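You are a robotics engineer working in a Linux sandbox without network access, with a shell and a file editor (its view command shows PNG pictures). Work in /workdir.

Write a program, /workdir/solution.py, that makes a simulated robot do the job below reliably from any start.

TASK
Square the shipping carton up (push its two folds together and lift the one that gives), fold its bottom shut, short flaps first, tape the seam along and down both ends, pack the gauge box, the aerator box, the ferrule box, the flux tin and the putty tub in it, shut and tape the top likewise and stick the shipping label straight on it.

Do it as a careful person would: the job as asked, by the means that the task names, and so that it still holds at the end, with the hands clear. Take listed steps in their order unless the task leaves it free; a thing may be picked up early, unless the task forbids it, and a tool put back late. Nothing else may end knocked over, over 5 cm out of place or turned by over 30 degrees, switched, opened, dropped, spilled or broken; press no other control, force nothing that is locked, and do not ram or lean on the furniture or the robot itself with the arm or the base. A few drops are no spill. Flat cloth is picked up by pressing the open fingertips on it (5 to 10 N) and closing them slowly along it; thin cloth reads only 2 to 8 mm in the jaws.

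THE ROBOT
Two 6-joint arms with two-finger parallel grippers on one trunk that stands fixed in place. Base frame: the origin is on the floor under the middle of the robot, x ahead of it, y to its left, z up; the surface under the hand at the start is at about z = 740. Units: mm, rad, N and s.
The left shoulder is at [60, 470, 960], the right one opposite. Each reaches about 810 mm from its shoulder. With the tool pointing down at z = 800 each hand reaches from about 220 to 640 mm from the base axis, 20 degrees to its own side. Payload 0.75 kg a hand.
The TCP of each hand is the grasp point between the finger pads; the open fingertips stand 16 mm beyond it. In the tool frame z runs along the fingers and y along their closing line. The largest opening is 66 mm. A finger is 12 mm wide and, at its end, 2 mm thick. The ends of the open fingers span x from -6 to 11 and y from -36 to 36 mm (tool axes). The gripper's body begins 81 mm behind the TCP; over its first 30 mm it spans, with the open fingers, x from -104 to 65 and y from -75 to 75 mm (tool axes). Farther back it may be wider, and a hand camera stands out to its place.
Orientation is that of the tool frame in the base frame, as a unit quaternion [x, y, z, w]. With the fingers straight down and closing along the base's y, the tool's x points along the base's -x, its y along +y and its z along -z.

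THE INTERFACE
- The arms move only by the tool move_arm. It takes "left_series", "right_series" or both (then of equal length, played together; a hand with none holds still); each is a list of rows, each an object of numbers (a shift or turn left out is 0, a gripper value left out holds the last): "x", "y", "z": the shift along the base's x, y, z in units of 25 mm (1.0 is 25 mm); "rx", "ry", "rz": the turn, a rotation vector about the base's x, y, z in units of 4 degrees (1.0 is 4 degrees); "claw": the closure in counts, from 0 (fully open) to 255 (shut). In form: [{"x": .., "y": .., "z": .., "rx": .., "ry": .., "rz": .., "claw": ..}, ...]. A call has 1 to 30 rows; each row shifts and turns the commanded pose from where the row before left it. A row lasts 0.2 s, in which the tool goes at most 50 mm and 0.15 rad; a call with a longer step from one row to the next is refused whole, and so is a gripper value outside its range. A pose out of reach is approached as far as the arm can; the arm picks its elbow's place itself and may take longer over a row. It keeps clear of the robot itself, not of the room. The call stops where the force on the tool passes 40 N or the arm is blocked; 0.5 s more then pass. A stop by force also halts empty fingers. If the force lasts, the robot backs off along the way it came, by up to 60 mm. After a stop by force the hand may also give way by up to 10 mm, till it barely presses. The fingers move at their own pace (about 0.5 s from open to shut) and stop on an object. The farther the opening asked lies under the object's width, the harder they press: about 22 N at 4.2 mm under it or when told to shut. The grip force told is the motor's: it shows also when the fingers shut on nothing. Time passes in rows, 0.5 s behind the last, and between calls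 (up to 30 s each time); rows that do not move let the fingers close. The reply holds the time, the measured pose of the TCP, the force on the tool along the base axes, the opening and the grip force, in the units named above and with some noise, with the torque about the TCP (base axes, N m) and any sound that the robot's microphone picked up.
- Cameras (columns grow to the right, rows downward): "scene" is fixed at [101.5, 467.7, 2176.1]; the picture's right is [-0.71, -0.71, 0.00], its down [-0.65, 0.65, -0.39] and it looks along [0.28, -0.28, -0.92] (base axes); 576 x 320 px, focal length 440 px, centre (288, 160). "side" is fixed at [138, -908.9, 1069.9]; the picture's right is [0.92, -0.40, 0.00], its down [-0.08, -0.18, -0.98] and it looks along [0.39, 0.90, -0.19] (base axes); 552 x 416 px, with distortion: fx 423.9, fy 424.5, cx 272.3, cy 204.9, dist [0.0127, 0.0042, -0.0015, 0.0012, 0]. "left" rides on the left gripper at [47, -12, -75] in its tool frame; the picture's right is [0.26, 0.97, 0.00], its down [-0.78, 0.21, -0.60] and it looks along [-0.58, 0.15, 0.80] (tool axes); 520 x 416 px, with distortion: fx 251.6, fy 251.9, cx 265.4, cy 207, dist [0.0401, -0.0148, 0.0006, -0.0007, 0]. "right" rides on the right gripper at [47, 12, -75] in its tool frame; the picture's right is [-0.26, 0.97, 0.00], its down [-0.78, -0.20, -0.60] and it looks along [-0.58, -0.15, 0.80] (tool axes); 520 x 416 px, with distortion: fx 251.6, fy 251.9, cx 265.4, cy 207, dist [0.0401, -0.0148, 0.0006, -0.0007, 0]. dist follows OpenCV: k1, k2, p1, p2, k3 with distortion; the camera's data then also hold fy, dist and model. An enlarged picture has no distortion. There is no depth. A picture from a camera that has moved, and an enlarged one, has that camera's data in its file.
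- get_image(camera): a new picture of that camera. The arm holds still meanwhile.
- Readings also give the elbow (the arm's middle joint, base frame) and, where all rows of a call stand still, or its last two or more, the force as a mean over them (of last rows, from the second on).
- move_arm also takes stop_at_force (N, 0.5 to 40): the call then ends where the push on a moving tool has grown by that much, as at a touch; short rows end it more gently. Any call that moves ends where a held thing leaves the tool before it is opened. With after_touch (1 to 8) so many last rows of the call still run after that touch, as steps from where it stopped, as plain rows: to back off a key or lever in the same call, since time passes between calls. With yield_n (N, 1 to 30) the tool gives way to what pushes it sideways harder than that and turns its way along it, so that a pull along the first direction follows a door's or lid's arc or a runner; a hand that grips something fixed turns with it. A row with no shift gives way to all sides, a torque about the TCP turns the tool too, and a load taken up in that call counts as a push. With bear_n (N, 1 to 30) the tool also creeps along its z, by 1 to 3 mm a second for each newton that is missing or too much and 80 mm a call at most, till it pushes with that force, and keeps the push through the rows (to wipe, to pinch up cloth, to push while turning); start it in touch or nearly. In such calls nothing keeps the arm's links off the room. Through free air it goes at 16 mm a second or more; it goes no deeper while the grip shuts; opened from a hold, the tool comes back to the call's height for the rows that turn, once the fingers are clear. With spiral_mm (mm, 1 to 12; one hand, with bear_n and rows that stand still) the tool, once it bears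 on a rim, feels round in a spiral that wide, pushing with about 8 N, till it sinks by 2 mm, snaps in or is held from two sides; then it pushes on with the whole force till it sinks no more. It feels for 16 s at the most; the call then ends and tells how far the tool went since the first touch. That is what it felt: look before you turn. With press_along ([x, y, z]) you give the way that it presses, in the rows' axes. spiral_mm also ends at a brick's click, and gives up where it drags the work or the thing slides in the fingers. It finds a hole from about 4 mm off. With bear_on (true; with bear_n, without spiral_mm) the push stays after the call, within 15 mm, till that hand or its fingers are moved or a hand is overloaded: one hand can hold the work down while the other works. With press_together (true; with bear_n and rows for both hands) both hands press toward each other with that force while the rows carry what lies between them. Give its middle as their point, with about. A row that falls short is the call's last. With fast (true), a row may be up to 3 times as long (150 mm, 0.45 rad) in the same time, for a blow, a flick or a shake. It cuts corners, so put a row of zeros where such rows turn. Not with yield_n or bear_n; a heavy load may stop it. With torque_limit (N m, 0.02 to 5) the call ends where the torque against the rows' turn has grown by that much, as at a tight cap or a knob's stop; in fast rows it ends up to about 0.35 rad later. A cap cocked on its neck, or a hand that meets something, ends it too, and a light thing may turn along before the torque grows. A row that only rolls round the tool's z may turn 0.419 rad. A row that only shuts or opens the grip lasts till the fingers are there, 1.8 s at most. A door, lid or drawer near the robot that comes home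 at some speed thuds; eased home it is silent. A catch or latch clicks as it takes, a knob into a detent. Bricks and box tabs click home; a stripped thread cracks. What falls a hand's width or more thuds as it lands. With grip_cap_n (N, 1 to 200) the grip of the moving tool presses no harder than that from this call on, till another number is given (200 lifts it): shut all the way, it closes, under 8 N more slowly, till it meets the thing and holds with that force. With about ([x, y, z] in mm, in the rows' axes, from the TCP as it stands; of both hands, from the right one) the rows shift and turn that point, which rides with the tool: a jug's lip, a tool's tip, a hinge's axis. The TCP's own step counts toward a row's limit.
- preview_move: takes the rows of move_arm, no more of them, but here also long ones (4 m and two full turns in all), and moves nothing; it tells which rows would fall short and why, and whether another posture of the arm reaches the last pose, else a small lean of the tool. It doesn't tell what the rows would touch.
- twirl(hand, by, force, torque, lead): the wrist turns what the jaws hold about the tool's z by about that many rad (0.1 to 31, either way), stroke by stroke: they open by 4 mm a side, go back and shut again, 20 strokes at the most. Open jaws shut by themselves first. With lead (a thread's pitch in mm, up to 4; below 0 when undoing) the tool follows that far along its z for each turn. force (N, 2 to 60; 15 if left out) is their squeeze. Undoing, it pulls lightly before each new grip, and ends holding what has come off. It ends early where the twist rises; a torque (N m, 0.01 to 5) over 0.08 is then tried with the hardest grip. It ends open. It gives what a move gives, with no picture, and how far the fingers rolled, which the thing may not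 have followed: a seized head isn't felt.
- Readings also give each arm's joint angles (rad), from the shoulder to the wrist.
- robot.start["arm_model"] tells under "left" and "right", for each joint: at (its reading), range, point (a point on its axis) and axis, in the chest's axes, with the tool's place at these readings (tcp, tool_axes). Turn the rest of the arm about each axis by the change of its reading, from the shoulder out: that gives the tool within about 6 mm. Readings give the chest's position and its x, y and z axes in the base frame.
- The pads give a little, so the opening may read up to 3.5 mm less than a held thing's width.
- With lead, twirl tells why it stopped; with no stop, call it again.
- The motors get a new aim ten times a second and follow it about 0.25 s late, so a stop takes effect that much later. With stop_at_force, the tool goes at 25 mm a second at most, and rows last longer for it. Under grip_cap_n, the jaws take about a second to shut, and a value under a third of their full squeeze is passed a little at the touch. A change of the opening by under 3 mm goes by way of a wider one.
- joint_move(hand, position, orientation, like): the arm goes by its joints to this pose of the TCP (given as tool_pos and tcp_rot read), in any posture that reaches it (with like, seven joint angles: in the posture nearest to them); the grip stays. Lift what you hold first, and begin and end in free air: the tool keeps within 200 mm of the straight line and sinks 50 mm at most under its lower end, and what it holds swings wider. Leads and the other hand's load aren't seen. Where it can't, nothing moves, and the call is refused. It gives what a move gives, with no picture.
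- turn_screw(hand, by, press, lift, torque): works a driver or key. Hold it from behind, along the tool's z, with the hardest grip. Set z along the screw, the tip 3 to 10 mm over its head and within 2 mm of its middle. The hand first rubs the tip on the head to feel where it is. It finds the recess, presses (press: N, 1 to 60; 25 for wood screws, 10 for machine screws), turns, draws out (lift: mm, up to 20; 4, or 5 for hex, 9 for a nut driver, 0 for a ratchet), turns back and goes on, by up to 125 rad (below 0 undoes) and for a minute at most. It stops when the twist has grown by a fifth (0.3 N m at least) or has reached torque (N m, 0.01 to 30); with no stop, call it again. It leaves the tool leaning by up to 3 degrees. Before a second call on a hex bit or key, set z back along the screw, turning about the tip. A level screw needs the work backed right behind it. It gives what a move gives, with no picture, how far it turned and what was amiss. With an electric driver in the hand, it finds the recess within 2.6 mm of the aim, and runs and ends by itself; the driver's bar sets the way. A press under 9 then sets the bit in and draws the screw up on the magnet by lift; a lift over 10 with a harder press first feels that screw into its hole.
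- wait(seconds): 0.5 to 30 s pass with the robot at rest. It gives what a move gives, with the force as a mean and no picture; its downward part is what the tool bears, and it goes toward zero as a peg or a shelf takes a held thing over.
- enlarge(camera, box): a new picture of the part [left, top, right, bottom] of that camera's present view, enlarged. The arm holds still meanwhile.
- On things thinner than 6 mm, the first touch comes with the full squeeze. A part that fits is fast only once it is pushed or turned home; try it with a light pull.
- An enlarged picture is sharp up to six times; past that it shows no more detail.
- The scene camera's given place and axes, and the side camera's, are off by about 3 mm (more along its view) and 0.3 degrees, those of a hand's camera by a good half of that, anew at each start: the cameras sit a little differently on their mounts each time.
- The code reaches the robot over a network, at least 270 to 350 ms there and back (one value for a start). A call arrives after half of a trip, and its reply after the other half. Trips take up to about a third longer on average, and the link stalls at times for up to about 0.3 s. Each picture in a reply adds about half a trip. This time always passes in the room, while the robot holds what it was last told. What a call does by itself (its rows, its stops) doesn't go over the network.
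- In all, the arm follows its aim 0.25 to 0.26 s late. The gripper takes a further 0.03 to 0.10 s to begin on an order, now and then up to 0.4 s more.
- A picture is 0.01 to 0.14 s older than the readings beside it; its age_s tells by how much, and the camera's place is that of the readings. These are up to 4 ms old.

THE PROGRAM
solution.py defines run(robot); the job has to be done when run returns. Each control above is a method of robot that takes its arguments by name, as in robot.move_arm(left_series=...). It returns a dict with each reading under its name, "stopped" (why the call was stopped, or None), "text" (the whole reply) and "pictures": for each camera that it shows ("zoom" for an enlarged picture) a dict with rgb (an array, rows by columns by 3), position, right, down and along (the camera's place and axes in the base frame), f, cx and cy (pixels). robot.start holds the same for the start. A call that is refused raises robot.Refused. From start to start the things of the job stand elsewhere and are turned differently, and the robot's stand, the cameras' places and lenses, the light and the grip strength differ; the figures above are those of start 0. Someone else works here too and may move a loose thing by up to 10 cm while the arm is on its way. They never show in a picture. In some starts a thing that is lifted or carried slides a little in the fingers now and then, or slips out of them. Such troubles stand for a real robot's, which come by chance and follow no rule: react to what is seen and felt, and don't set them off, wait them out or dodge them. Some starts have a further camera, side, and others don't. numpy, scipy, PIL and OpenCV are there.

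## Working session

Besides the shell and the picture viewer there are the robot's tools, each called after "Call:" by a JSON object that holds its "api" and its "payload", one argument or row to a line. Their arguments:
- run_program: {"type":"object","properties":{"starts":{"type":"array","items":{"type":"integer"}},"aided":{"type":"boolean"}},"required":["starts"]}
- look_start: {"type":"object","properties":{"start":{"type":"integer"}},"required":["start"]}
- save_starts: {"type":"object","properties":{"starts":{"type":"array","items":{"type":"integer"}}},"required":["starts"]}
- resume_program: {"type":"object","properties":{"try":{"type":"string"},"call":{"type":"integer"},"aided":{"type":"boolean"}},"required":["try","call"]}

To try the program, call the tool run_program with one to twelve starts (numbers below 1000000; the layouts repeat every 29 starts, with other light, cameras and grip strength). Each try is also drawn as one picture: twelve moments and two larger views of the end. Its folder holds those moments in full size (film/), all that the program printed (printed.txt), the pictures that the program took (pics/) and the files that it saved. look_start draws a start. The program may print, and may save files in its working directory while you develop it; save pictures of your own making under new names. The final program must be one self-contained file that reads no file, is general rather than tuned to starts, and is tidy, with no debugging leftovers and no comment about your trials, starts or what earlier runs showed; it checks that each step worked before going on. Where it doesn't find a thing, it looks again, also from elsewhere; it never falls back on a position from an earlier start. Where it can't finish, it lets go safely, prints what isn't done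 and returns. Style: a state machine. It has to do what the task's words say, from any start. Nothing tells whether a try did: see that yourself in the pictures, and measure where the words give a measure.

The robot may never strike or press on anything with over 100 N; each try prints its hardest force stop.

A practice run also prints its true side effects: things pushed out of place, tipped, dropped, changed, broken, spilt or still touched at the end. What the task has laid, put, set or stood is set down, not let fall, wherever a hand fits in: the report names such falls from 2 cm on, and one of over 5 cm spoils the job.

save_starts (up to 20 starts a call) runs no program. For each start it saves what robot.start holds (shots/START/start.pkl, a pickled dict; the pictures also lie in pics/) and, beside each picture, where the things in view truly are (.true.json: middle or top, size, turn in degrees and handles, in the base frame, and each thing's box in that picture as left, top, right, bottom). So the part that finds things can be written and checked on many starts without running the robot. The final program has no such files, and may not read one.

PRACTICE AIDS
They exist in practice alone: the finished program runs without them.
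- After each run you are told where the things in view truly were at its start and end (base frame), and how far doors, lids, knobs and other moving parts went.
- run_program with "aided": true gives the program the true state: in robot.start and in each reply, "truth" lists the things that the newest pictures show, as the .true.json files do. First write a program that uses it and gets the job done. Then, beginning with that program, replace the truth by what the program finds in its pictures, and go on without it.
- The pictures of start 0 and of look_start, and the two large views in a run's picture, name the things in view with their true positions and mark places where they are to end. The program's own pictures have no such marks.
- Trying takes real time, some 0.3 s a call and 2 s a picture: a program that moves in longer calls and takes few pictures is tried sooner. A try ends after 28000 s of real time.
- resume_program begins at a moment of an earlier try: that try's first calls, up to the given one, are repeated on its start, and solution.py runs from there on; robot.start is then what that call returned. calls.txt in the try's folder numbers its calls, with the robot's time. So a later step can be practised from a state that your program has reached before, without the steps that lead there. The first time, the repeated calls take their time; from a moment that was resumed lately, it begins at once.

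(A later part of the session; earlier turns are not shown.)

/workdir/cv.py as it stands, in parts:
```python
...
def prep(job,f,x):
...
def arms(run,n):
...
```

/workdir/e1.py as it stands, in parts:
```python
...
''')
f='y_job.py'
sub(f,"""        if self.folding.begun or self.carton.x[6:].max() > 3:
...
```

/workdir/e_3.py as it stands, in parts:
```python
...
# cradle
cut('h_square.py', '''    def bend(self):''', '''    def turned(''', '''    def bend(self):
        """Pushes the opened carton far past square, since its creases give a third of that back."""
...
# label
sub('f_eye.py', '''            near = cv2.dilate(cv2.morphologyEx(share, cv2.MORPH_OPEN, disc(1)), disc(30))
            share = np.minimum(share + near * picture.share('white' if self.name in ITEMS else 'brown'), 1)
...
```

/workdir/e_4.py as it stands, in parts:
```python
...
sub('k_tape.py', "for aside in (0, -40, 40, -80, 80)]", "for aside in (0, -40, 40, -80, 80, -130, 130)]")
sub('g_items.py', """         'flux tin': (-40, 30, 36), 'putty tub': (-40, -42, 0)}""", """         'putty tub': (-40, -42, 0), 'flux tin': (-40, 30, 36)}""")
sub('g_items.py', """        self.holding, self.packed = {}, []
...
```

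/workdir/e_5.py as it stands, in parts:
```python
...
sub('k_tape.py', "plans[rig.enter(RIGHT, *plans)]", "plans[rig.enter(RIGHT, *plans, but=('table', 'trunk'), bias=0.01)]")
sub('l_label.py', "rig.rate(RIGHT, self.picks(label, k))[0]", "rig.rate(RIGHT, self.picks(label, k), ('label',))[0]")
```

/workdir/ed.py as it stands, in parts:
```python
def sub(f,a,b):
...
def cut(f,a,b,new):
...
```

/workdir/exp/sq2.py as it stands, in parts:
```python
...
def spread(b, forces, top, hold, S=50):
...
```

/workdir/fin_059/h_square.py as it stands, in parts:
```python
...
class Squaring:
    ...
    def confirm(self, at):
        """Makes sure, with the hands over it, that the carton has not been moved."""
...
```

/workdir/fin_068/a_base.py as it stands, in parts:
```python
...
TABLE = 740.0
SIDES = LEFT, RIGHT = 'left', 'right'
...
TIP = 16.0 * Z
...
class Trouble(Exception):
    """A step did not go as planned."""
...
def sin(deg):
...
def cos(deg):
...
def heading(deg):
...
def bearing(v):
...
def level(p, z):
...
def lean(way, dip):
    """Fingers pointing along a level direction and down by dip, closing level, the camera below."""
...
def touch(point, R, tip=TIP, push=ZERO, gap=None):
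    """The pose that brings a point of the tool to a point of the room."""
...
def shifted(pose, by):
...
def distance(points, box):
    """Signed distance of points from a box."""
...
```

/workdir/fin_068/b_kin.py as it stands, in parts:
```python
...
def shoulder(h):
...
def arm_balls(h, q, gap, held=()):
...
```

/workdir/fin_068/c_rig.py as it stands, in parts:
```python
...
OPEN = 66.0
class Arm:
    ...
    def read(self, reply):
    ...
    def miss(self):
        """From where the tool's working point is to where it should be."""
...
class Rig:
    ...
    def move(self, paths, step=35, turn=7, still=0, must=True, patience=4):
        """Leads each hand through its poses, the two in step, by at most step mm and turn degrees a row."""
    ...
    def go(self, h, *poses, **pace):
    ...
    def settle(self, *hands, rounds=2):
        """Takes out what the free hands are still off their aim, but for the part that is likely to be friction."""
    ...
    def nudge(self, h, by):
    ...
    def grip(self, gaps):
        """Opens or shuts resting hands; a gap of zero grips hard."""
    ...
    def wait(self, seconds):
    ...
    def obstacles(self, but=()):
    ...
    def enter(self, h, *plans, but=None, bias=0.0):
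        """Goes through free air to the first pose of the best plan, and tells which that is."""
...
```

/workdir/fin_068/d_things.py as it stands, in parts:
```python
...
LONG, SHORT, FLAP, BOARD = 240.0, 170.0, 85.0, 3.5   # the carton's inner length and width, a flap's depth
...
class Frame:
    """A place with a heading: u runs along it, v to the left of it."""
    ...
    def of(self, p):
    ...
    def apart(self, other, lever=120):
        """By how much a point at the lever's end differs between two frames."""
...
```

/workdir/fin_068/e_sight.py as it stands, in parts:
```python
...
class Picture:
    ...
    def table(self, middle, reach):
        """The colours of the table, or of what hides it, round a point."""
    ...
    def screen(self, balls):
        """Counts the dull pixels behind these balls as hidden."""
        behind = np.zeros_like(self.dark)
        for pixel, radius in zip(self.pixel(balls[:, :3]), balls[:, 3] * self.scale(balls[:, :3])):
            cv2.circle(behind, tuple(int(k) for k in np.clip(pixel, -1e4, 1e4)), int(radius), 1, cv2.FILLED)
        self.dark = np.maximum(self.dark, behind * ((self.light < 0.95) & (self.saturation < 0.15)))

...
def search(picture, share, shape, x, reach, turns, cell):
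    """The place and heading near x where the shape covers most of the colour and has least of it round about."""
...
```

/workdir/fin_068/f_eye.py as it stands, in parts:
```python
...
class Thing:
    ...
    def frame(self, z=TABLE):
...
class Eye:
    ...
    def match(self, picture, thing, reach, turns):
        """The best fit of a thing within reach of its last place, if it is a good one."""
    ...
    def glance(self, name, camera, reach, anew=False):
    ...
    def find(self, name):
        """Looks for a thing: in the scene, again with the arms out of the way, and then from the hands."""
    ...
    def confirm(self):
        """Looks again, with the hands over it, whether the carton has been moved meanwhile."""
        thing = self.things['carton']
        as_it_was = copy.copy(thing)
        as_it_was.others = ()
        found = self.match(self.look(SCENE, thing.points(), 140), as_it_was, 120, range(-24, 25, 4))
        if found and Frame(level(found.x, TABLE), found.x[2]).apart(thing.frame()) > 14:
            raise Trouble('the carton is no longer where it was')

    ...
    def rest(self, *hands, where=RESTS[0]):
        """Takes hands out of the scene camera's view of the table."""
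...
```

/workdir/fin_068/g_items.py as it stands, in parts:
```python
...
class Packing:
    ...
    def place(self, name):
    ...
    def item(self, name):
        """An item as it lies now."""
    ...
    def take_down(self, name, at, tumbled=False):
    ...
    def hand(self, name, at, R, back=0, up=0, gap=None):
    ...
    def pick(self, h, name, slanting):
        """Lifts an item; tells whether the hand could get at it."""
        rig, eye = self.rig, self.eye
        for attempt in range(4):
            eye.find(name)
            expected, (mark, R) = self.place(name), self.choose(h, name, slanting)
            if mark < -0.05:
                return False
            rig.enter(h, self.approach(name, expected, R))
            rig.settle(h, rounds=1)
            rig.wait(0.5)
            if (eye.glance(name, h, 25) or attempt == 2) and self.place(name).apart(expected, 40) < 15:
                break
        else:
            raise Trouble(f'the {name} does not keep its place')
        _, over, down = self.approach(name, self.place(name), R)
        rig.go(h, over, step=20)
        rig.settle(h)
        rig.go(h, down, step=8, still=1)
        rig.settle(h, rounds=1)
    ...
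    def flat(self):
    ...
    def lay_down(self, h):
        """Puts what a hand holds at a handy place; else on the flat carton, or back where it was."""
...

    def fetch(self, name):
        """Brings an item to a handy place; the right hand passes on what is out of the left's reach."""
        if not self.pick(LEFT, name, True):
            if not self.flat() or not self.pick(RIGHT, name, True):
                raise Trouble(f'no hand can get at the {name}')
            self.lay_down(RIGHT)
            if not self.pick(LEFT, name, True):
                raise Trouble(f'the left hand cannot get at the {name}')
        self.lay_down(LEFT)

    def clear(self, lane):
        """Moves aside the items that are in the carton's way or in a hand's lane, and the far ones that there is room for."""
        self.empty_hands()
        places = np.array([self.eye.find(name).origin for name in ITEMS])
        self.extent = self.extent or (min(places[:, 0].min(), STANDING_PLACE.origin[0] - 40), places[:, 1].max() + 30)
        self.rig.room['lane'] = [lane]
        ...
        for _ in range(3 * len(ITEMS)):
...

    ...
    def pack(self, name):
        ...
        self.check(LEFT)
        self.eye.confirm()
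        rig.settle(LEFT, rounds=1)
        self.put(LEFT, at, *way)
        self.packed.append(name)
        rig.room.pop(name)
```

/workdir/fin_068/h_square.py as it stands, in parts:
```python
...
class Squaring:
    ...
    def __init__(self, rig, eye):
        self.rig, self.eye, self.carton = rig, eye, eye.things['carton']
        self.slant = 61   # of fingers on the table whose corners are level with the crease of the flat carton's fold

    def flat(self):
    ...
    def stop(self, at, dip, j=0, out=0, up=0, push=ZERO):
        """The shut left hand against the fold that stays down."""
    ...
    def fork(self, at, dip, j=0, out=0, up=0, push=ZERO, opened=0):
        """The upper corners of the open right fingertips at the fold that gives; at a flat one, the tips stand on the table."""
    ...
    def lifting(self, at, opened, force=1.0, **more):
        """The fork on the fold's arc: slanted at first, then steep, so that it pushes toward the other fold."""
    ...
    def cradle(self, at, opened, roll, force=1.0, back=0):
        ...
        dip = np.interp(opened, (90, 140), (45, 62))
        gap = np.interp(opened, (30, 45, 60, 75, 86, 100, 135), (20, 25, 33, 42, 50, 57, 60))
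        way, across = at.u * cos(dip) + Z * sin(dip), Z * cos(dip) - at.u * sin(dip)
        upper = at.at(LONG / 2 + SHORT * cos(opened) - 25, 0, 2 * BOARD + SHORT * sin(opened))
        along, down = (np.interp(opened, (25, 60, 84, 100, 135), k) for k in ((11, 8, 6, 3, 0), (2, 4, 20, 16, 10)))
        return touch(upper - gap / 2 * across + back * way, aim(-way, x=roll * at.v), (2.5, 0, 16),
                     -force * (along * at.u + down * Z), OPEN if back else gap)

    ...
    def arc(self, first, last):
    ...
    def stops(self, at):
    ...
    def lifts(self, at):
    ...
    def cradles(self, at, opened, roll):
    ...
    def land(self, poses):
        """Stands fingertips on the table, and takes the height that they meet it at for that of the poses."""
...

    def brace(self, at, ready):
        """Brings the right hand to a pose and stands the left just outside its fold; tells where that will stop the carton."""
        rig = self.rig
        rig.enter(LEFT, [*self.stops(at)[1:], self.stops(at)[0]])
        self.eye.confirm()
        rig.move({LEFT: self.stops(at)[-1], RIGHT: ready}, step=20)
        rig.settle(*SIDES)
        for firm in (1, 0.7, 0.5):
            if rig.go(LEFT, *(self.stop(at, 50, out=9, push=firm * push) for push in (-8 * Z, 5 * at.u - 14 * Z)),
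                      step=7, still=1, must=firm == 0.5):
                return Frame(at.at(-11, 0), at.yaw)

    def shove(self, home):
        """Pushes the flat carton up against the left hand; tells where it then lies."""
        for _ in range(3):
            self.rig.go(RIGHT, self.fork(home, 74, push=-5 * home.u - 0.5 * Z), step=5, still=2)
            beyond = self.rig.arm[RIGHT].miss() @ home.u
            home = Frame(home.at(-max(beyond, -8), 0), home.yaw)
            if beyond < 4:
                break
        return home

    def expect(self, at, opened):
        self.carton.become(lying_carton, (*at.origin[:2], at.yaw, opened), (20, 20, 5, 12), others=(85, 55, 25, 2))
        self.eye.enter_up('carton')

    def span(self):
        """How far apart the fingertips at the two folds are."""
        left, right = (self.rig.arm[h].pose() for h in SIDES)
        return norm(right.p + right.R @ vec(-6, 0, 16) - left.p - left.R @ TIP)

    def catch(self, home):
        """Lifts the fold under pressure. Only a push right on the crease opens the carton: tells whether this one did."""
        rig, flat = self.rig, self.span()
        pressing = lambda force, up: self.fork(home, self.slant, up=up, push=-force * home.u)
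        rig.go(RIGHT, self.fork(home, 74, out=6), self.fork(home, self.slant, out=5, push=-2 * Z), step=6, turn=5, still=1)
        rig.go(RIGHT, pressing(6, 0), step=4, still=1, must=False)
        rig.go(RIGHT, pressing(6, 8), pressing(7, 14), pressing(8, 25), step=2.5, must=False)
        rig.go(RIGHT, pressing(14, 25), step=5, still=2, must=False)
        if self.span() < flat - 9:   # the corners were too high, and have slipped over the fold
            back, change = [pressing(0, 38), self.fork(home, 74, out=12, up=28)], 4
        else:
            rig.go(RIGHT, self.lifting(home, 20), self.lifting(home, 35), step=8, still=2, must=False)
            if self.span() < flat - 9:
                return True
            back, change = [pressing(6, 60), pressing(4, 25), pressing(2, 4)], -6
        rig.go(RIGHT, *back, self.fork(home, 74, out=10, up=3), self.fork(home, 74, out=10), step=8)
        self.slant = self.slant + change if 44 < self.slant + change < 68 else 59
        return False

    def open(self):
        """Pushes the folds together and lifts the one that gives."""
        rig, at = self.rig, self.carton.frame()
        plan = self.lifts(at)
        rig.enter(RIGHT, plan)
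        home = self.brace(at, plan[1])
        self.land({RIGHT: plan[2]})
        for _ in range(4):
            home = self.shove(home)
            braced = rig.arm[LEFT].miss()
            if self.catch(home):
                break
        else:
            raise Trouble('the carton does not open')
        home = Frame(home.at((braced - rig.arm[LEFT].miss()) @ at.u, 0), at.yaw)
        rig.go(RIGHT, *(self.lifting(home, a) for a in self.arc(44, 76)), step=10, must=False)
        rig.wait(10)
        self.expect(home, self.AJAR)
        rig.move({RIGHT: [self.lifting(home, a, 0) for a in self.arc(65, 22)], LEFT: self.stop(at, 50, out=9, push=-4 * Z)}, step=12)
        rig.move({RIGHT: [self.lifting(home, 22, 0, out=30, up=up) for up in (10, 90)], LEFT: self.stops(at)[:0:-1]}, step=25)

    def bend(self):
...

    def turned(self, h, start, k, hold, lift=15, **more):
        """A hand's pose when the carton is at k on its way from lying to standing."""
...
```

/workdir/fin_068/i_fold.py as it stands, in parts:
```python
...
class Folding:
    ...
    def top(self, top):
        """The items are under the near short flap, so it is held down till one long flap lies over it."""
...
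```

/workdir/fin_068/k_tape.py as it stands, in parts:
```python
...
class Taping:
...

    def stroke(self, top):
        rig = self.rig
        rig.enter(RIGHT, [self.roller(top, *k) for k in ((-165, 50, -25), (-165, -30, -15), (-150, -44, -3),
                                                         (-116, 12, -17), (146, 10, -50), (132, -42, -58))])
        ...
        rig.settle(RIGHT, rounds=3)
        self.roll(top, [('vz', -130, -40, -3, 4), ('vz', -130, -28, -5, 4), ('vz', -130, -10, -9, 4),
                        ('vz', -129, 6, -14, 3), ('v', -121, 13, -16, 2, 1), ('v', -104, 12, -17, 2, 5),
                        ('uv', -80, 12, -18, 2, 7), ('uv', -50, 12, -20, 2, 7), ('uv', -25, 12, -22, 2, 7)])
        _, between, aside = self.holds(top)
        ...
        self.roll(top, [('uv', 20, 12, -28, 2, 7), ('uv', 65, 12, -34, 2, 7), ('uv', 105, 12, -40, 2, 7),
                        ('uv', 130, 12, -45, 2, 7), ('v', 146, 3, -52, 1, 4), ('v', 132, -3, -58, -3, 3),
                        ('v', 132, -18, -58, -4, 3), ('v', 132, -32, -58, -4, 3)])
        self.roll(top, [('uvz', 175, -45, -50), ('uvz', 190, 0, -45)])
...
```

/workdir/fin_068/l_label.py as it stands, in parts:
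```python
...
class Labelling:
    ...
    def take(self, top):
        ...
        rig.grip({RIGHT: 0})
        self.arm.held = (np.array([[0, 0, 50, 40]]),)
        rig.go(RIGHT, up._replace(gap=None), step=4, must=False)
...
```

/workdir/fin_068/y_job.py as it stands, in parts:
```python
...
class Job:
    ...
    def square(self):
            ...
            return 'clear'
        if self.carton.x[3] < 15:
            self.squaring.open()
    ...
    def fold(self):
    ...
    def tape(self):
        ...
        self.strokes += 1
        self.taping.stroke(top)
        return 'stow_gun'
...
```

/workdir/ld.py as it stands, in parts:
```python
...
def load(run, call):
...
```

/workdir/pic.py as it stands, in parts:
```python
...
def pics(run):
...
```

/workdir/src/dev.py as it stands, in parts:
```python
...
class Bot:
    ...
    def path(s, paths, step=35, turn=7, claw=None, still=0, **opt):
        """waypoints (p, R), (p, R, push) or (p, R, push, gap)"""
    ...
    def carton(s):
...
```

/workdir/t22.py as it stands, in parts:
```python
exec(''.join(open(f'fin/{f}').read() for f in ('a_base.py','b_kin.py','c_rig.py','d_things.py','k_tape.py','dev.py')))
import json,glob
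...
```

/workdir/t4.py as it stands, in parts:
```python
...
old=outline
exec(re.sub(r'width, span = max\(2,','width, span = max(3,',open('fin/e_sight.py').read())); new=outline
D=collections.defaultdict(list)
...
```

```bash
cd /workdir; cat ed.py; cat > e_7.py <<'EOF'
from ed import *
f='h_square.py'
sub(f,"""        self.slant = 61   # of fingers on the table whose corners are level with the crease of the flat carton's fold
""","""        self.slant = 58    # of fingers on the table whose corners are level with the crease of the flat carton's fold
        self.post = None   # the left hand's pose while it is braced on the table
""")
sub(f,"""                     -force * (along * at.u + down * Z), OPEN if back else gap)""","""                     -force * (along * at.u + down * Z), gap)""")
sub(f,"""        gap = np.interp(opened, (30, 45, 60, 75, 86, 100, 135), (20, 25, 33, 42, 50, 57, 60))
        way, across = at.u * cos(dip) + Z * sin(dip), Z * cos(dip) - at.u * sin(dip)
""","""        gap = np.interp(opened, (30, 45, 60, 75, 86, 100, 135), (20, 25, 33, 42, 50, 57, 60))
        way, across = at.u * cos(dip) + Z * sin(dip), Z * cos(dip) - at.u * sin(dip)
""")
sub(f,"""-force * (along * at.u + down * Z), gap)""","""-force * (along * at.u + down * Z), np.interp(opened, (10, 20), (44, OPEN)) if back else gap)""")
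cut(f,"    def brace(self, at, ready):","    def expect(self, at, opened):",'''    def brace(self, at, ready):
        """Brings the right hand to a pose and stands the left firmly on the table, just outside its fold."""
        rig = self.rig
        rig.enter(LEFT, [*self.stops(at)[1:], self.stops(at)[0]])
        self.eye.confirm()
        rig.move({LEFT: self.stops(at)[-1], RIGHT: ready}, step=20)
        rig.settle(*SIDES)
        for force in (14, 10, 7):
            self.post = self.stop(at, 50, out=9, push=-force * Z)
            if rig.go(LEFT, self.post._replace(push=self.post.push / 2), self.post, step=7, still=1, must=force == 7):
                return

    def against(self, at):
        """Where the carton lies once it is up against the left fingertips."""
        left = self.rig.arm[LEFT].pose()
        return Frame(at.at(at.of(left.p + left.R @ TIP)[0] + LONG / 2 - 3, 0), at.yaw) if self.post else at

    def press(self, *poses, **pace):
        """Moves the right hand; a braced left one pushes back with a part of that force."""
        paths = {RIGHT: list(poses)}
        if self.post:
            paths[LEFT] = [self.post._replace(push=self.post.push - 0.38 * level(pose.push, 0)) for pose in poses]
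        return self.rig.move(paths, **pace)

    def shove(self, at):
        """Pushes the flat carton up against the left hand."""
        for force in (5, 8, 11):
            self.press(self.fork(self.against(at), 74, up=1.5, push=-force * at.u), step=5, still=2)
            if self.span() < LONG + SHORT + 2:
                return

''')
cut(f,"    def catch(self, home):","    def turned(self, h, start",'''    def catch(self, home):
        """Lifts the fold under pressure. Only a push right on the crease opens the carton: tells whether this one did."""
        closer = np.clip(self.span(), LONG + SHORT - 7, LONG + SHORT) - 9
        pressing = lambda force, up: self.fork(home, self.slant, up=up, push=-force * home.u)
        self.press(self.fork(home, 74, out=6), self.fork(home, self.slant, out=5, push=-2 * Z), step=6, turn=5, still=1)
        self.press(pressing(6, 0), step=4, still=1, must=False)
        self.press(pressing(6, 8), pressing(7, 14), pressing(8, 25), step=2.5, must=False)
        self.press(pressing(14, 25), step=5, still=2, must=False)
        if self.span() < closer:   # the corners were too high, and have slipped over the fold
            back, change = [pressing(0, 38), self.fork(home, 74, out=12, up=28)], 4
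        else:
            self.press(self.lifting(home, 20), self.lifting(home, 35), step=8, still=2, must=False)
            if self.span() < closer:
                return True
            back, change = [pressing(6, 60), pressing(4, 25), pressing(2, 4)], -6
        self.press(*back, self.fork(home, 74, out=10, up=3), self.fork(home, 74, out=10), step=8)
        self.slant = self.slant + change if 44 < self.slant + change < 68 else 59
        return False

    def open(self):
        """Pushes the folds together and lifts the one that gives."""
        rig, at = self.rig, self.carton.frame()
        plan = self.lifts(at)
        rig.enter(RIGHT, plan)
        self.brace(at, plan[1])
        self.land({RIGHT: plan[2]})
        for _ in range(4):
            self.shove(at)
            if self.catch(self.against(at)):
                break
        else:
            raise Trouble('the carton does not open')
        home = self.against(at)
        self.press(*(self.lifting(home, a) for a in self.arc(44, 76)), step=10, must=False)
        rig.wait(10)
        self.expect(home, self.AJAR)
        rig.move({RIGHT: [self.lifting(home, a, 0) for a in self.arc(65, 22)], LEFT: self.stop(at, 50, out=9, push=-4 * Z)}, step=12)
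        rig.move({RIGHT: [self.lifting(home, 22, 0, out=30, up=up) for up in (10, 90)], LEFT: self.stops(at)[:0:-1]}, step=25)

    def bend(self):
        """Pushes the opened carton far past square, since its creases give a third of that back."""
        rig, at, seen = self.rig, self.carton.frame(), self.carton.x[3]
        opened = min(seen, self.AJAR) if seen < 28 else seen
        roll = (1, -1)[rig.enter(RIGHT, *(self.cradles(at, opened, roll) for roll in (1, -1)), but=('carton',))]
        ready, self.post = self.cradle(at, opened, roll, 0, 45), None
        cradle = lambda a, *more: self.cradle(home, a, roll, *more)

        def let_back(first, last):
            rig.nudge(RIGHT, max(0, -8 - rig.arm[RIGHT].miss()[2]) * Z)
            rig.go(RIGHT, *(cradle(a, 0) for a in self.arc(first, last)), cradle(last - 5, 0, 45),
                   shifted(cradle(last - 5, 0, 45), 40 * Z), step=15)

        if opened < 76:
            self.brace(at, ready)
        else:
            self.eye.confirm()
            rig.go(RIGHT, ready, step=20)
            rig.settle(RIGHT)
        rig.go(RIGHT, self.cradle(at, opened, roll, 0, -2), step=8, still=1)
        rig.grip({RIGHT: self.cradle(at, opened, roll).gap})
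        self.expect(at, 87)
        for first, last in ((opened, max(opened, 50)), (max(opened, 60), max(opened, 86))):
            home = self.against(at)
            self.press(*map(cradle, self.arc(first, last)), step=8, still=1)
        if rig.arm[RIGHT].miss() @ at.u < -26:
            let_back(70, 28)
            raise Trouble('the carton does not open')
        away = [self.stop(at, 50, out=24, up=20), self.stop(at, 50, out=42, up=60), self.stops(at)[0]]
        rig.move({RIGHT: [cradle(95), cradle(100)], **({LEFT: away} if self.post else {})}, step=14, must=False)
        if rig.arm[RIGHT].miss()[2] > 14:
            raise Trouble('the carton has slipped from under the fingers')
        rig.go(RIGHT, *map(cradle, self.arc(108, self.OVERBEND)), step=10, still=1)
        rig.wait(12)
        let_back(self.OVERBEND - 8, 85)

''')
sub('y_job.py',"""        if self.carton.x[3] < 15:""","""        if self.squaring.flat():""")
f='g_items.py'
sub(f,"""        for attempt in range(4):
            eye.find(name)
            expected,""","""        seen = False
        for attempt in range(4):
            if not seen:
                eye.find(name)
            expected,""")
sub(f,"""            if (eye.glance(name, h, 25) or attempt == 2) and self.place(name).apart(expected, 40) < 15:""","""            seen = eye.glance(name, h, 25)
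            if (seen or attempt == 2) and self.place(name).apart(expected, 40) < 15:""")
sub(f,"""    def fetch(self, name):
        \"\"\"Brings an item to a handy place; the right hand passes on what is out of the left's reach.\"\"\"
        if not self.pick(LEFT, name, True):
            if not self.flat() or not self.pick(RIGHT, name, True):
                raise Trouble(f'no hand can get at the {name}')
            self.lay_down(RIGHT)
            if not self.pick(LEFT, name, True):
                raise Trouble(f'the left hand cannot get at the {name}')
        self.lay_down(LEFT)
""","""    def drag(self, name):
        \"\"\"Draws an item nearer with the fingertips on top of it, the way that has most room.\"\"\"
        rig, at, size = self.rig, self.place(name), self.item(name).size
        boxes, straight = rig.obstacles((name, 'table', 'trunk')), bearing(at.origin - shoulder(LEFT))
        room = lambda way: min(distance(at.at(0, 0, 4) - np.outer((35, 70), way), box).min() for box in boxes)
        out, way = heading(straight), max((heading(straight + k) for k in (0, -25, 25, -50, 50)), key=lambda k: min(room(k), 45))

        def plan(dip):
            pose = lambda back, up, force=0: touch(at.at(0, 0, size[2] + up) - back * way, lean(out, dip), (5, 0, 16), -force * Z, 20)
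            return [pose(0, 70), pose(0, 15), pose(0, 0, 5), pose(75, 0, 5), pose(75, 60)]

        plans = [plan(dip) for dip in (55, 45, 35)]
        _, over, down, nearer, up = plans[rig.enter(LEFT, *plans, but=(name, 'table'))]
        rig.go(LEFT, over, step=15)
        rig.settle(LEFT)
        rig.go(LEFT, down, nearer, up, step=8)
        self.take_down(name, Frame(at.origin - 70 * way, at.yaw))
        self.eye.rest(LEFT)

    def fetch(self, name):
        \"\"\"Brings an item to a handy place, or nearer to one; the right hand passes on what is out of the left's reach.\"\"\"
        if self.pick(LEFT, name, True):
            self.lay_down(LEFT)
        elif self.flat() and self.foot[name] == TABLE and self.pick(RIGHT, name, True):
            self.lay_down(RIGHT)
            self.fetch(name)
        else:
            self.drag(name)
""")
sub('e_sight.py',"""        \"\"\"Counts the dull pixels behind these balls as hidden.\"\"\"""","""        \"\"\"Counts the pixels behind these balls as hidden that are neither coloured nor as light as the table.\"\"\"""")
sub('e_sight.py',"""behind * ((self.light < 0.95) & (self.saturation < 0.15)))""","""behind * (((self.light < 0.95) | (self.light > 1.2)) & (self.saturation < 0.15)))""")
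f='l_label.py'
sub(f,"""(np.array([[0, 0, 50, 40]]),)""","""(np.array([[0, 0, 40, 45], [0, 0, 85, 45]]),)""")
sub(f,"""        self.eye.confirm()
        rig.go(RIGHT, over, step=15)""","""        try:
            self.eye.confirm()
        except Trouble:
            self.eye.rest(RIGHT)
            raise
        rig.go(RIGHT, over, step=15)""")
f='k_tape.py'
sub(f,"""    def stroke(self, top):
        rig = self.rig
""","""    def stroke(self, top, closer):
        \"\"\"closer: how much farther in than usual the roller is to feel for the end walls.\"\"\"
        rig = self.rig
""")
sub(f,"""        self.roll(top, [('vz', -130, -40, -3, 4), ('vz', -130, -28, -5, 4), ('vz', -130, -10, -9, 4),
                        ('vz', -129, 6, -14, 3), ('v', -121, 13, -16, 2, 1), ('v', -104, 12, -17, 2, 5),
""","""        self.roll(top, [('vz', closer - 128, -43, -3, 4)])
        wall = min(closer - 128 + max(self.arm.miss() @ top.u, 0), -108)   # where the roller has met it, or beyond
        self.roll(top, [('vz', wall, -40, -3, 3.5), ('vz', wall, -28, -5, 3.5), ('vz', wall, -10, -9, 3.5),
                        ('vz', wall - 3, 6, -14, 3), ('v', max(wall, -121), 13, -16, 2, 1), ('v', -102, 12, -17, 2, 5),
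""")
sub(f,"""('v', 146, 3, -52, 1, 4), ('v', 132, -3, -58, -3, 3),
                        ('v', 132, -18, -58, -4, 3), ('v', 132, -32, -58, -4, 3)])""","""('v', 146, 3, -52, 1, 4), ('v', 132, -3, -58, -3, 3),
                        ('v', 131 - closer, -18, -58, -4, 3), ('v', 131 - closer, -32, -58, -4, 3)])""")
sub('y_job.py',"""        self.taping.stroke(top)""","""        self.taping.stroke(top, 5 * (self.strokes - 1))""")
EOF
python3 e_7.py && ./mk2.sh exp/full.py && cat ld.py cv.py | head -60
```

```text
def sub(f,a,b):
    f='/workdir/fin/'+f; s=open(f).read(); assert s.count(a)==1,(f,a,s.count(a)); open(f,'w').write(s.replace(a,b))
def cut(f,a,b,new):
    f='/workdir/fin/'+f; s=open(f).read(); i=s.index(a); j=s.index(b,i) if b else len(s); open(f,'w').write(s[:i]+new+s[j:])
"""load(run, call) -> the job as it was at that mark, with the present code"""
exec(open('/workdir/vl.py').read())
import types
_m = sys.modules['_sol'] = types.ModuleType('_sol')
FACT = {'standing_carton': standing_carton, 'solid': solid, 'lying_item': lying_item}
class Made:
    def __call__(s, x): return FACT[s.name](*s.a)(x)
for n, c in list(globals().items()):
    if isinstance(c, (type, types.FunctionType)): setattr(_m, n, c)
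def load(run, call):
    M = pickle.load(open(f'/workdir/runs/{run}/marks.pkl', 'rb')); k = [k for k in M if k.endswith(f'@{call}')][0]
    job, n, T = pickle.loads(M[k]); return job, T
"""carton views of a batch: cases() yields run, call, state, picture, logged x, truth text"""
exec(open('/workdir/ld.py').read())
from pic import pics
def cases(pattern='061_*'):
    for d in sorted(glob.glob('/workdir/runs/'+pattern)):
        run=os.path.basename(d); P={n:f for n,c,f in pics(run) if c=='scene'}; M=pickle.load(open(d+'/marks.pkl','rb'))
        for l in open(d+'/log.txt'):
            if l.startswith('## MARK'): mark=l.split()[2]
            if l.startswith('== '): n=int(l.split()[1]); fits=[]
            if l.startswith('## fit'): m=re.search(r'match (\S+) seen (\S+)',l); fits.append(float(m[1]))
            if l.startswith('## spot carton') and n in P:
                yield run,n,mark,P[n],np.array(re.search(r'\[(.*?)\]',l)[1].split(),float),fits[0],l,M
def prep(job,f,x):
    th=job.carton; p=Picture(data(f)); pts=np.vstack(th.shape(x)); grey,usual=job.eye.table[SCENE]
    return p.develop(grey,min(max(p.lightness(grey,pts.mean(0),250,usual),.7*usual),1.15*usual))
def arms(run,n):
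    q={}
    for l in open(f'/workdir/runs/{run}/log.txt'):
        if l.startswith('== ') and int(l.split()[1])>n: break
        m=re.match(r'   ([lr]) p.* q\[(.*)\]',l)
        if m: q[m[1]]=np.array(m[2].split(),float)
    return np.vstack([arm_balls(h,q[h[0]],50) for h in SIDES])
```

```bash
cd /workdir; cat > e_8.py <<'EOF'
from ed import *
cut('g_items.py',"        if self.pick(LEFT, name, True):\n            self.lay_down(LEFT)\n","    def clear(self, lane):","""        got = self.pick(LEFT, name, True)
        if not got and self.flat() and self.pick(RIGHT, name, True):
            self.lay_down(RIGHT)
            got = self.pick(LEFT, name, True)
        if got:
            self.lay_down(LEFT)
        else:
            self.drag(name)

""")
EOF
python3 e_8.py; cat vl.py | head -20; cat > t66.py <<'EOF'
exec(open('/workdir/cv.py').read())
for run,mk,n in (('068_start115',678,684),('068_start141',642,647)):
    job,T=load(run,mk); P={k:f for k,c,f in pics(run)}
    q={}
    for l in open(f'/workdir/runs/{run}/log.txt'):
        if l.startswith('== ') and int(l.split()[1])>n: break
        m=re.match(r'   ([lr]) p.* q\[(.*)\]',l)
        if m: q[m[1]]=np.array(m[2].split(),float)
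    th=job.carton; p=prep(job,P[n],th.x)
    err=job.rig.arm[RIGHT].error
    p.screen(np.vstack([arm_balls(RIGHT,q['r']+np.radians(err[:6]),0,(np.array([[0, 0, 40, 45], [0, 0, 85, 45]]),)),arm_balls(LEFT,q['l'],50)]))
    a=copy.copy(th); a.others=()
    f=job.eye.match(p,a,120,range(-24,25,4)); print(th.x.round(1), f)
    cv2.imwrite(f'/tmp/d{n}.png',np.hstack([p.rgb[...,::-1],np.dstack([p.dark*255]*3).astype(np.uint8)]))
EOF
python3 t66.py; python3 mont.py 1 0.8 /tmp/d684.png /tmp/d647.png
```

```text
import os; os.environ['OMP_NUM_THREADS']='1'; os.environ['OPENBLAS_NUM_THREADS']='1'
import glob as _g
exec(''.join(open(f).read() for f in sorted(_g.glob('/workdir/fin/[a-y]_*.py'))))
import json,glob,pickle,time,sys
from PIL import Image
np.set_printoptions(suppress=True, precision=1, linewidth=220)
def data(path):
    j=json.load(open(path.replace('.png','.json'))); j['rgb']=np.array(Image.open(path).convert('RGB'))
    if 'dist' in j and any(j['dist']): j['rgb']=cv2.undistort(j['rgb'],np.array([[j['f'],0,j['cx']-.5],[0,j['f'],j['cy']-.5],[0,0,1]]),np.array(j['dist']))
    return j
def truth(s):
    T={}
    for f in glob.glob(f'shots/{s}/pics/000_*.true.json'): T.update({t['name']:t for t in json.load(open(f))['things']})
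    return T
def draw(im,pic,parts,k=1,col=(0,255,255)):
    m=fill([(pic.pixel(p)+.5)*k-.5 for p in parts],pic.size*k).astype(np.uint8); im[(m-cv2.erode(m,np.ones((3,3))))>0]=col
def tile(ims,cols,out='m.png'):
    h=max(i.shape[0] for i in ims); w=max(i.shape[1] for i in ims); rows=(len(ims)+cols-1)//cols
    W=np.zeros((rows*h,cols*w,3),np.uint8)
    for k,i in enumerate(ims):
[399.6 -93.  -27.9  93.2  90.   91.6  79.7  90. ] Fit(x=array([403.7, -84.1, -33.5,  96.8,  90. ,  90.3,  86.5,  90. ]), match=0.7077922077922078, seen=0.4375)
[398.7 -91.7 -27.6  91.5  90.   88.9  79.2  90. ] Fit(x=array([401.7, -85.2, -31.4,  94.8,  90. ,  87.3,  84.3,  90.7]), match=0.722972972972973, seen=0.4314868804664723)
```

View /workdir/m.png

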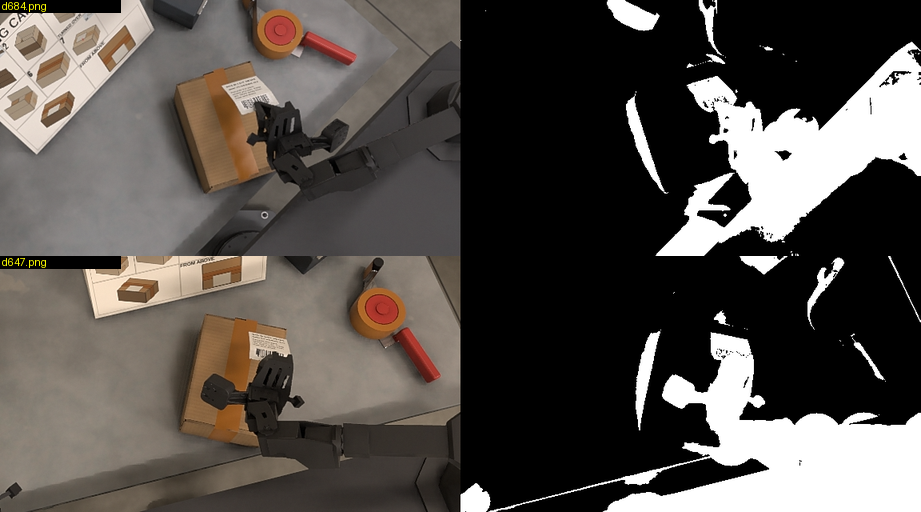

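```bash
cd /workdir; cat > t67.py <<'EOF'
exec(open('/workdir/cv.py').read())
out=[]
for d in sorted(glob.glob('/workdir/runs/068_*')):
    run=os.path.basename(d); P={n:f for n,c,f in pics(run) if c=='scene'}; M=pickle.load(open(d+'/marks.pkl','rb'))
    L=open(d+'/log.txt').read().split('\n'); last=None
    for i,l in enumerate(L):
        if l.startswith('## MARK'): mark=l.split()[2]
        if l.startswith('## spot carton True'): last=np.array(re.search(r'\[(.*?)\]',l)[1].split(),float)
        if l.startswith('== ') and l.split()[2:4]==['enlarge','scene'] and L[i+1].startswith('## fit') and not L[i+2].startswith(('## fit','## spot')) and last is not None:
            n=int(l.split()[1]); x=np.array(re.search(r'\[(.*?)\]',L[i+1])[1].split(),float)
            if len(x)!=len(last): continue
            ap=Frame(level(x,0),x[2]).apart(Frame(level(last,0),last[2]))
            if ap>6:
                job=pickle.loads(M[mark])[0]; th=job.carton
                if len(th.x)!=len(last): continue
                th.x=last; p=prep(job,P[n],last); p.screen(arms(run,n))
                a=copy.copy(th); a.others=(); a.spread=(*th.spread[:3],*[0.3]*(len(last)-3))
                f=job.eye.match(p,a,120,range(-24,25,4))
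                print(run[-3:],n,mark,round(ap),L[i+1][-21:],'tight',f and (round(Frame(level(f.x,0),f.x[2]).apart(Frame(level(last,0),last[2]))),round(f.match,2),round(f.seen,2)), 'ALARM' if 'TROUBLE' in L[i+2] else '')
EOF
python3 t67.py
```

```text
115 684 lay_label@678 22  match 0.64 seen 0.51 tight (9, 0.77, 0.43) ALARM
115 690 lay_label@687 7  match 0.61 seen 0.52 tight (1, 0.7, 0.48) 
118 679 lay_label@676 14  match 0.73 seen 0.45 tight (1, 0.76, 0.41) 
119 668 lay_label@665 13  match 0.68 seen 0.46 tight (1, 0.8, 0.4) 
140 791 lay_label@784 8  match 0.67 seen 0.54 tight (1, 0.75, 0.49) 
141 647 lay_label@642 15  match 0.67 seen 0.48 tight (1, 0.81, 0.39) ALARM
```

```bash
cd /workdir; cat > e_9.py <<'EOF'
from ed import *
sub('f_eye.py',"""        as_it_was.others = ()
""","""        as_it_was.others, as_it_was.spread = (), (*thing.spread[:3], *[0.3] * (len(thing.x) - 3))
""")
EOF
python3 e_9.py; ./mk2.sh exp/full.py; cat dry2.py; python3 dry2.py 0 6 | grep -v JUMP | tail -20; ./sm.sh 068_start122 . 200 | tail -8; grep "MARK clear" runs/068_start122/log.txt
```

```text
"""Kinematic dry run of the job on a layout: python3 dry2.py start [-v]"""
from vl import *
import types,traceback
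def dry(S,verbose=False):
    st=pickle.load(open(f'shots/{S}/start.pkl','rb')); T=truth(S); LOG={}; now=['']
    class Rob:
        start=st; Refused=KeyError; t=0; n=0
        def __init__(s): s.r=dict(st,stopped=None,text=''); s.pose={h:Pose(np.array(st[h+'_tool_pos']),Rotation.from_quat(st[h+'_tcp_rot']).as_matrix()) for h in SIDES}; s.q={h:np.array(st[h+'_joint angles'])[[0,1,3,4,5,6]] for h in SIDES}
        def put(s,h,pose,q=None):
            s.pose[h]=pose; q=posture_near(h,pose,s.q[h] if q is None else q); sw=np.abs(q-s.q[h]).max(); s.q[h]=q
            s.r[h+'_tool_pos']=pose.p; s.r[h+'_tcp_rot']=Rotation.from_matrix(pose.R).as_quat(); s.r[h+'_joint angles']=np.insert(q,2,0)
            L=LOG.setdefault(now[0],{}); upd=lambda k,v:L.__setitem__(k,min(L.get(k,999),v))
            upd('lim'+h[0],min((q-Q_MIN).min(),(Q_MAX-q).min(),q[2]-.35)); upd('swing'+h[0],.6-sw); a=job.rig.arm[h]; b=arm_balls(h,q,a.gap,a.held)
            upd('arms',clearance(b,[],arm_balls(OTHER[h],s.q[OTHER[h]],job.rig.arm[OTHER[h]].gap,job.rig.arm[OTHER[h]].held)))
            for n,boxes in job.rig.room.items():
                if n not in('lane','carton') and not(n in ITEMS and now[0] in('clear','pack')): upd(h[0]+':'+n[:5],clearance(b[6:] if n in('table','gun','label') else b,boxes))
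        def move_arm(s,**k):
            s.n+=1; s.t+=.9
            for i in range(len(next(iter(k.values())))):
                s.t+=.2
                for h in SIDES:
                    if h+'_series' in k:
                        w=k[h+'_series'][i]; s.put(h,Pose(s.pose[h].p+25*vec(*[w.get(a,0) for a in 'xyz']),spin(np.radians([4*w.get('r'+a,0) for a in 'xyz']))@s.pose[h].R))
            return dict(s.r)
        def joint_move(s,hand,position,orientation,like): print('JUMP',now[0]); s.put(hand,Pose(np.array(position),Rotation.from_quat(orientation).as_matrix()),np.array(like)[[0,1,3,4,5,6]]); return dict(s.r)
        def wait(s,seconds): s.t+=seconds; return dict(s.r)
    Arm.command=lambda self,pose:(setattr(self,'q',posture_near(self.side,pose,self.q)),Pose(pose.p,pose.R))[1]
    rob=Rob(); job=Job(rob); eye=job.eye; Rig.holds=lambda *a:True; Rig.nudge=lambda *a:None
    P=Picture(st['pictures']['scene']); P.develop(*eye.table[SCENE]); sb=eye.things['signboard']; sb.x=eye.match(P,sb,250,sb.turns).x
    for n,t in eye.things.items():
        k=T.get({'carton':'shipping carton','label':'shipping label'}.get(n,n))
        if k: t.x[:3]=*k['centre'][:2],wrap(k['yaw']+90,180) if n=='label' else k['yaw']
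        elif n=='gun':
            f=eye.match(P,t,200,[10]); t.x[:]=f.x if f else {1:(405,-574,10),14:(405,-524,10)}.get(S,(405,-524,10))
        elif n in ITEMS: print('no',n)
        t.found=True; eye.enter_up(n)
    eye.calibrate=lambda h:None; eye.confirm=lambda:None
    eye.look=lambda *a:None; eye.spot=lambda n,*a:(eye.enter_up(n),True)[1]; eye.adjust=lambda *a:None
    def held(axes,grip): R=axes@rot(Y,12); return R@(ROLLER-grip+vec(8,0,0)),R
    eye.held_gun=held; job.taping.covered=lambda *a:np.ones(20); job.taping.has_gun=lambda:job.taping.in_hand is not None; _g=eye.glance; eye.glance=lambda n,c,r,*a:(False if n=='label' and r==20 else _g(n,c,r,*a)); eye.look=lambda *a:1; moved=[]; _f=job.packing.fetch; job.packing.fetch=lambda n:(_f(n),moved.append(n[:2]+str(job.packing.place(n).origin[:2].round().astype(int).tolist())))
    state='survey'; seq=[]; out=[]; _t=job.rig.travel
    def travel(h,q,gap=None):
        if q[4]<0: out.append('neg'+h[0]+now[0])
        _t(h,q,gap)
    job.rig.travel=travel
    try:
        for _ in range(70):
            now[0]=state+('2' if job.rim==RIM_ON_BOTTOM and state in('fold','tape','inspect') else '')
            if state=='square' and job.carton.x[3]<8: out.append('site%s'%job.carton.x[:3].round().astype(int).tolist())
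            seq.append(state[:6]+str(int(rob.t))); state=getattr(job,state)()
            if not state: break
    except Trouble as e: out.append(f'TROUBLE {now[0]}: {e}')
    except Exception: traceback.print_exc()
    out=[o for o in out if o not in("neglsquare","negrturn","negrcarry")]; LOG={s:{k:v for k,v in L.items() if not(k[:3]=="swi" and abs(v+.1)<.01) and not(s=="take_label" and k=="r:label")} for s,L in LOG.items()}
    bad=[f"{s}({' '.join(f'{k}={v:.2f}' if k[:3] in('lim','swi') else f'{k}={v:.0f}' for k,v in L.items() if v<(0 if k[:3] in('lim','swi') else 3) and not(k[2:]=='table' and s in('clear','take_gun','stow_gun','pack')))})" for s,L in LOG.items()]
    print(S,f't{rob.t:.0f}',*moved,*out,'|',*[b for b in bad if '()' not in b],flush=True)
    if '-v' in sys.argv: print(*seq)
    return job
if __name__=='__main__':
    for S in sys.argv[1:]: S.isdigit() and dry(int(S))
0 t1202 pu[340, 398] fe[476, 470] site[480, -10, -97] | fold(arms=3) take_gun(r:gun=3) fold2(arms=3) take_label(r:table=-3)
6 t1166 fe[351, 419] site[425, 85, -90] | square(limr=-0.07) fold(arms=3) take_gun(r:gun=3) fold2(arms=3) take_label(r:table=-3)
134: TROUBLE clear no hand can get at the ferrule box lw=2 [[425 85 742] -90 0]
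151: TROUBLE clear no hand can get at the ferrule box lw=2 [[425 85 742] -90 0]
168: TROUBLE clear no hand can get at the ferrule box lw=2 [[425 85 742] -90 0]
185: TROUBLE clear no hand can get at the ferrule box lw=2 [[425 85 742] -90 0]
202: TROUBLE clear no hand can get at the ferrule box lw=2 [[425 85 742] -90 0]
219: TROUBLE clear no hand can get at the ferrule box lw=2 [[425 85 742] -90 0]
236: TROUBLE clear no hand can get at the ferrule box lw=2 [[425 85 742] -90 0]
253: TROUBLE clear no hand can get at the ferrule box lw=2 [[425 85 742] -90 0]
## MARK clear@75
## MARK clear@103
## MARK clear@119
## MARK clear@136
## MARK clear@153
## MARK clear@170
## MARK clear@187
## MARK clear@204
## MARK clear@221
## MARK clear@238
```

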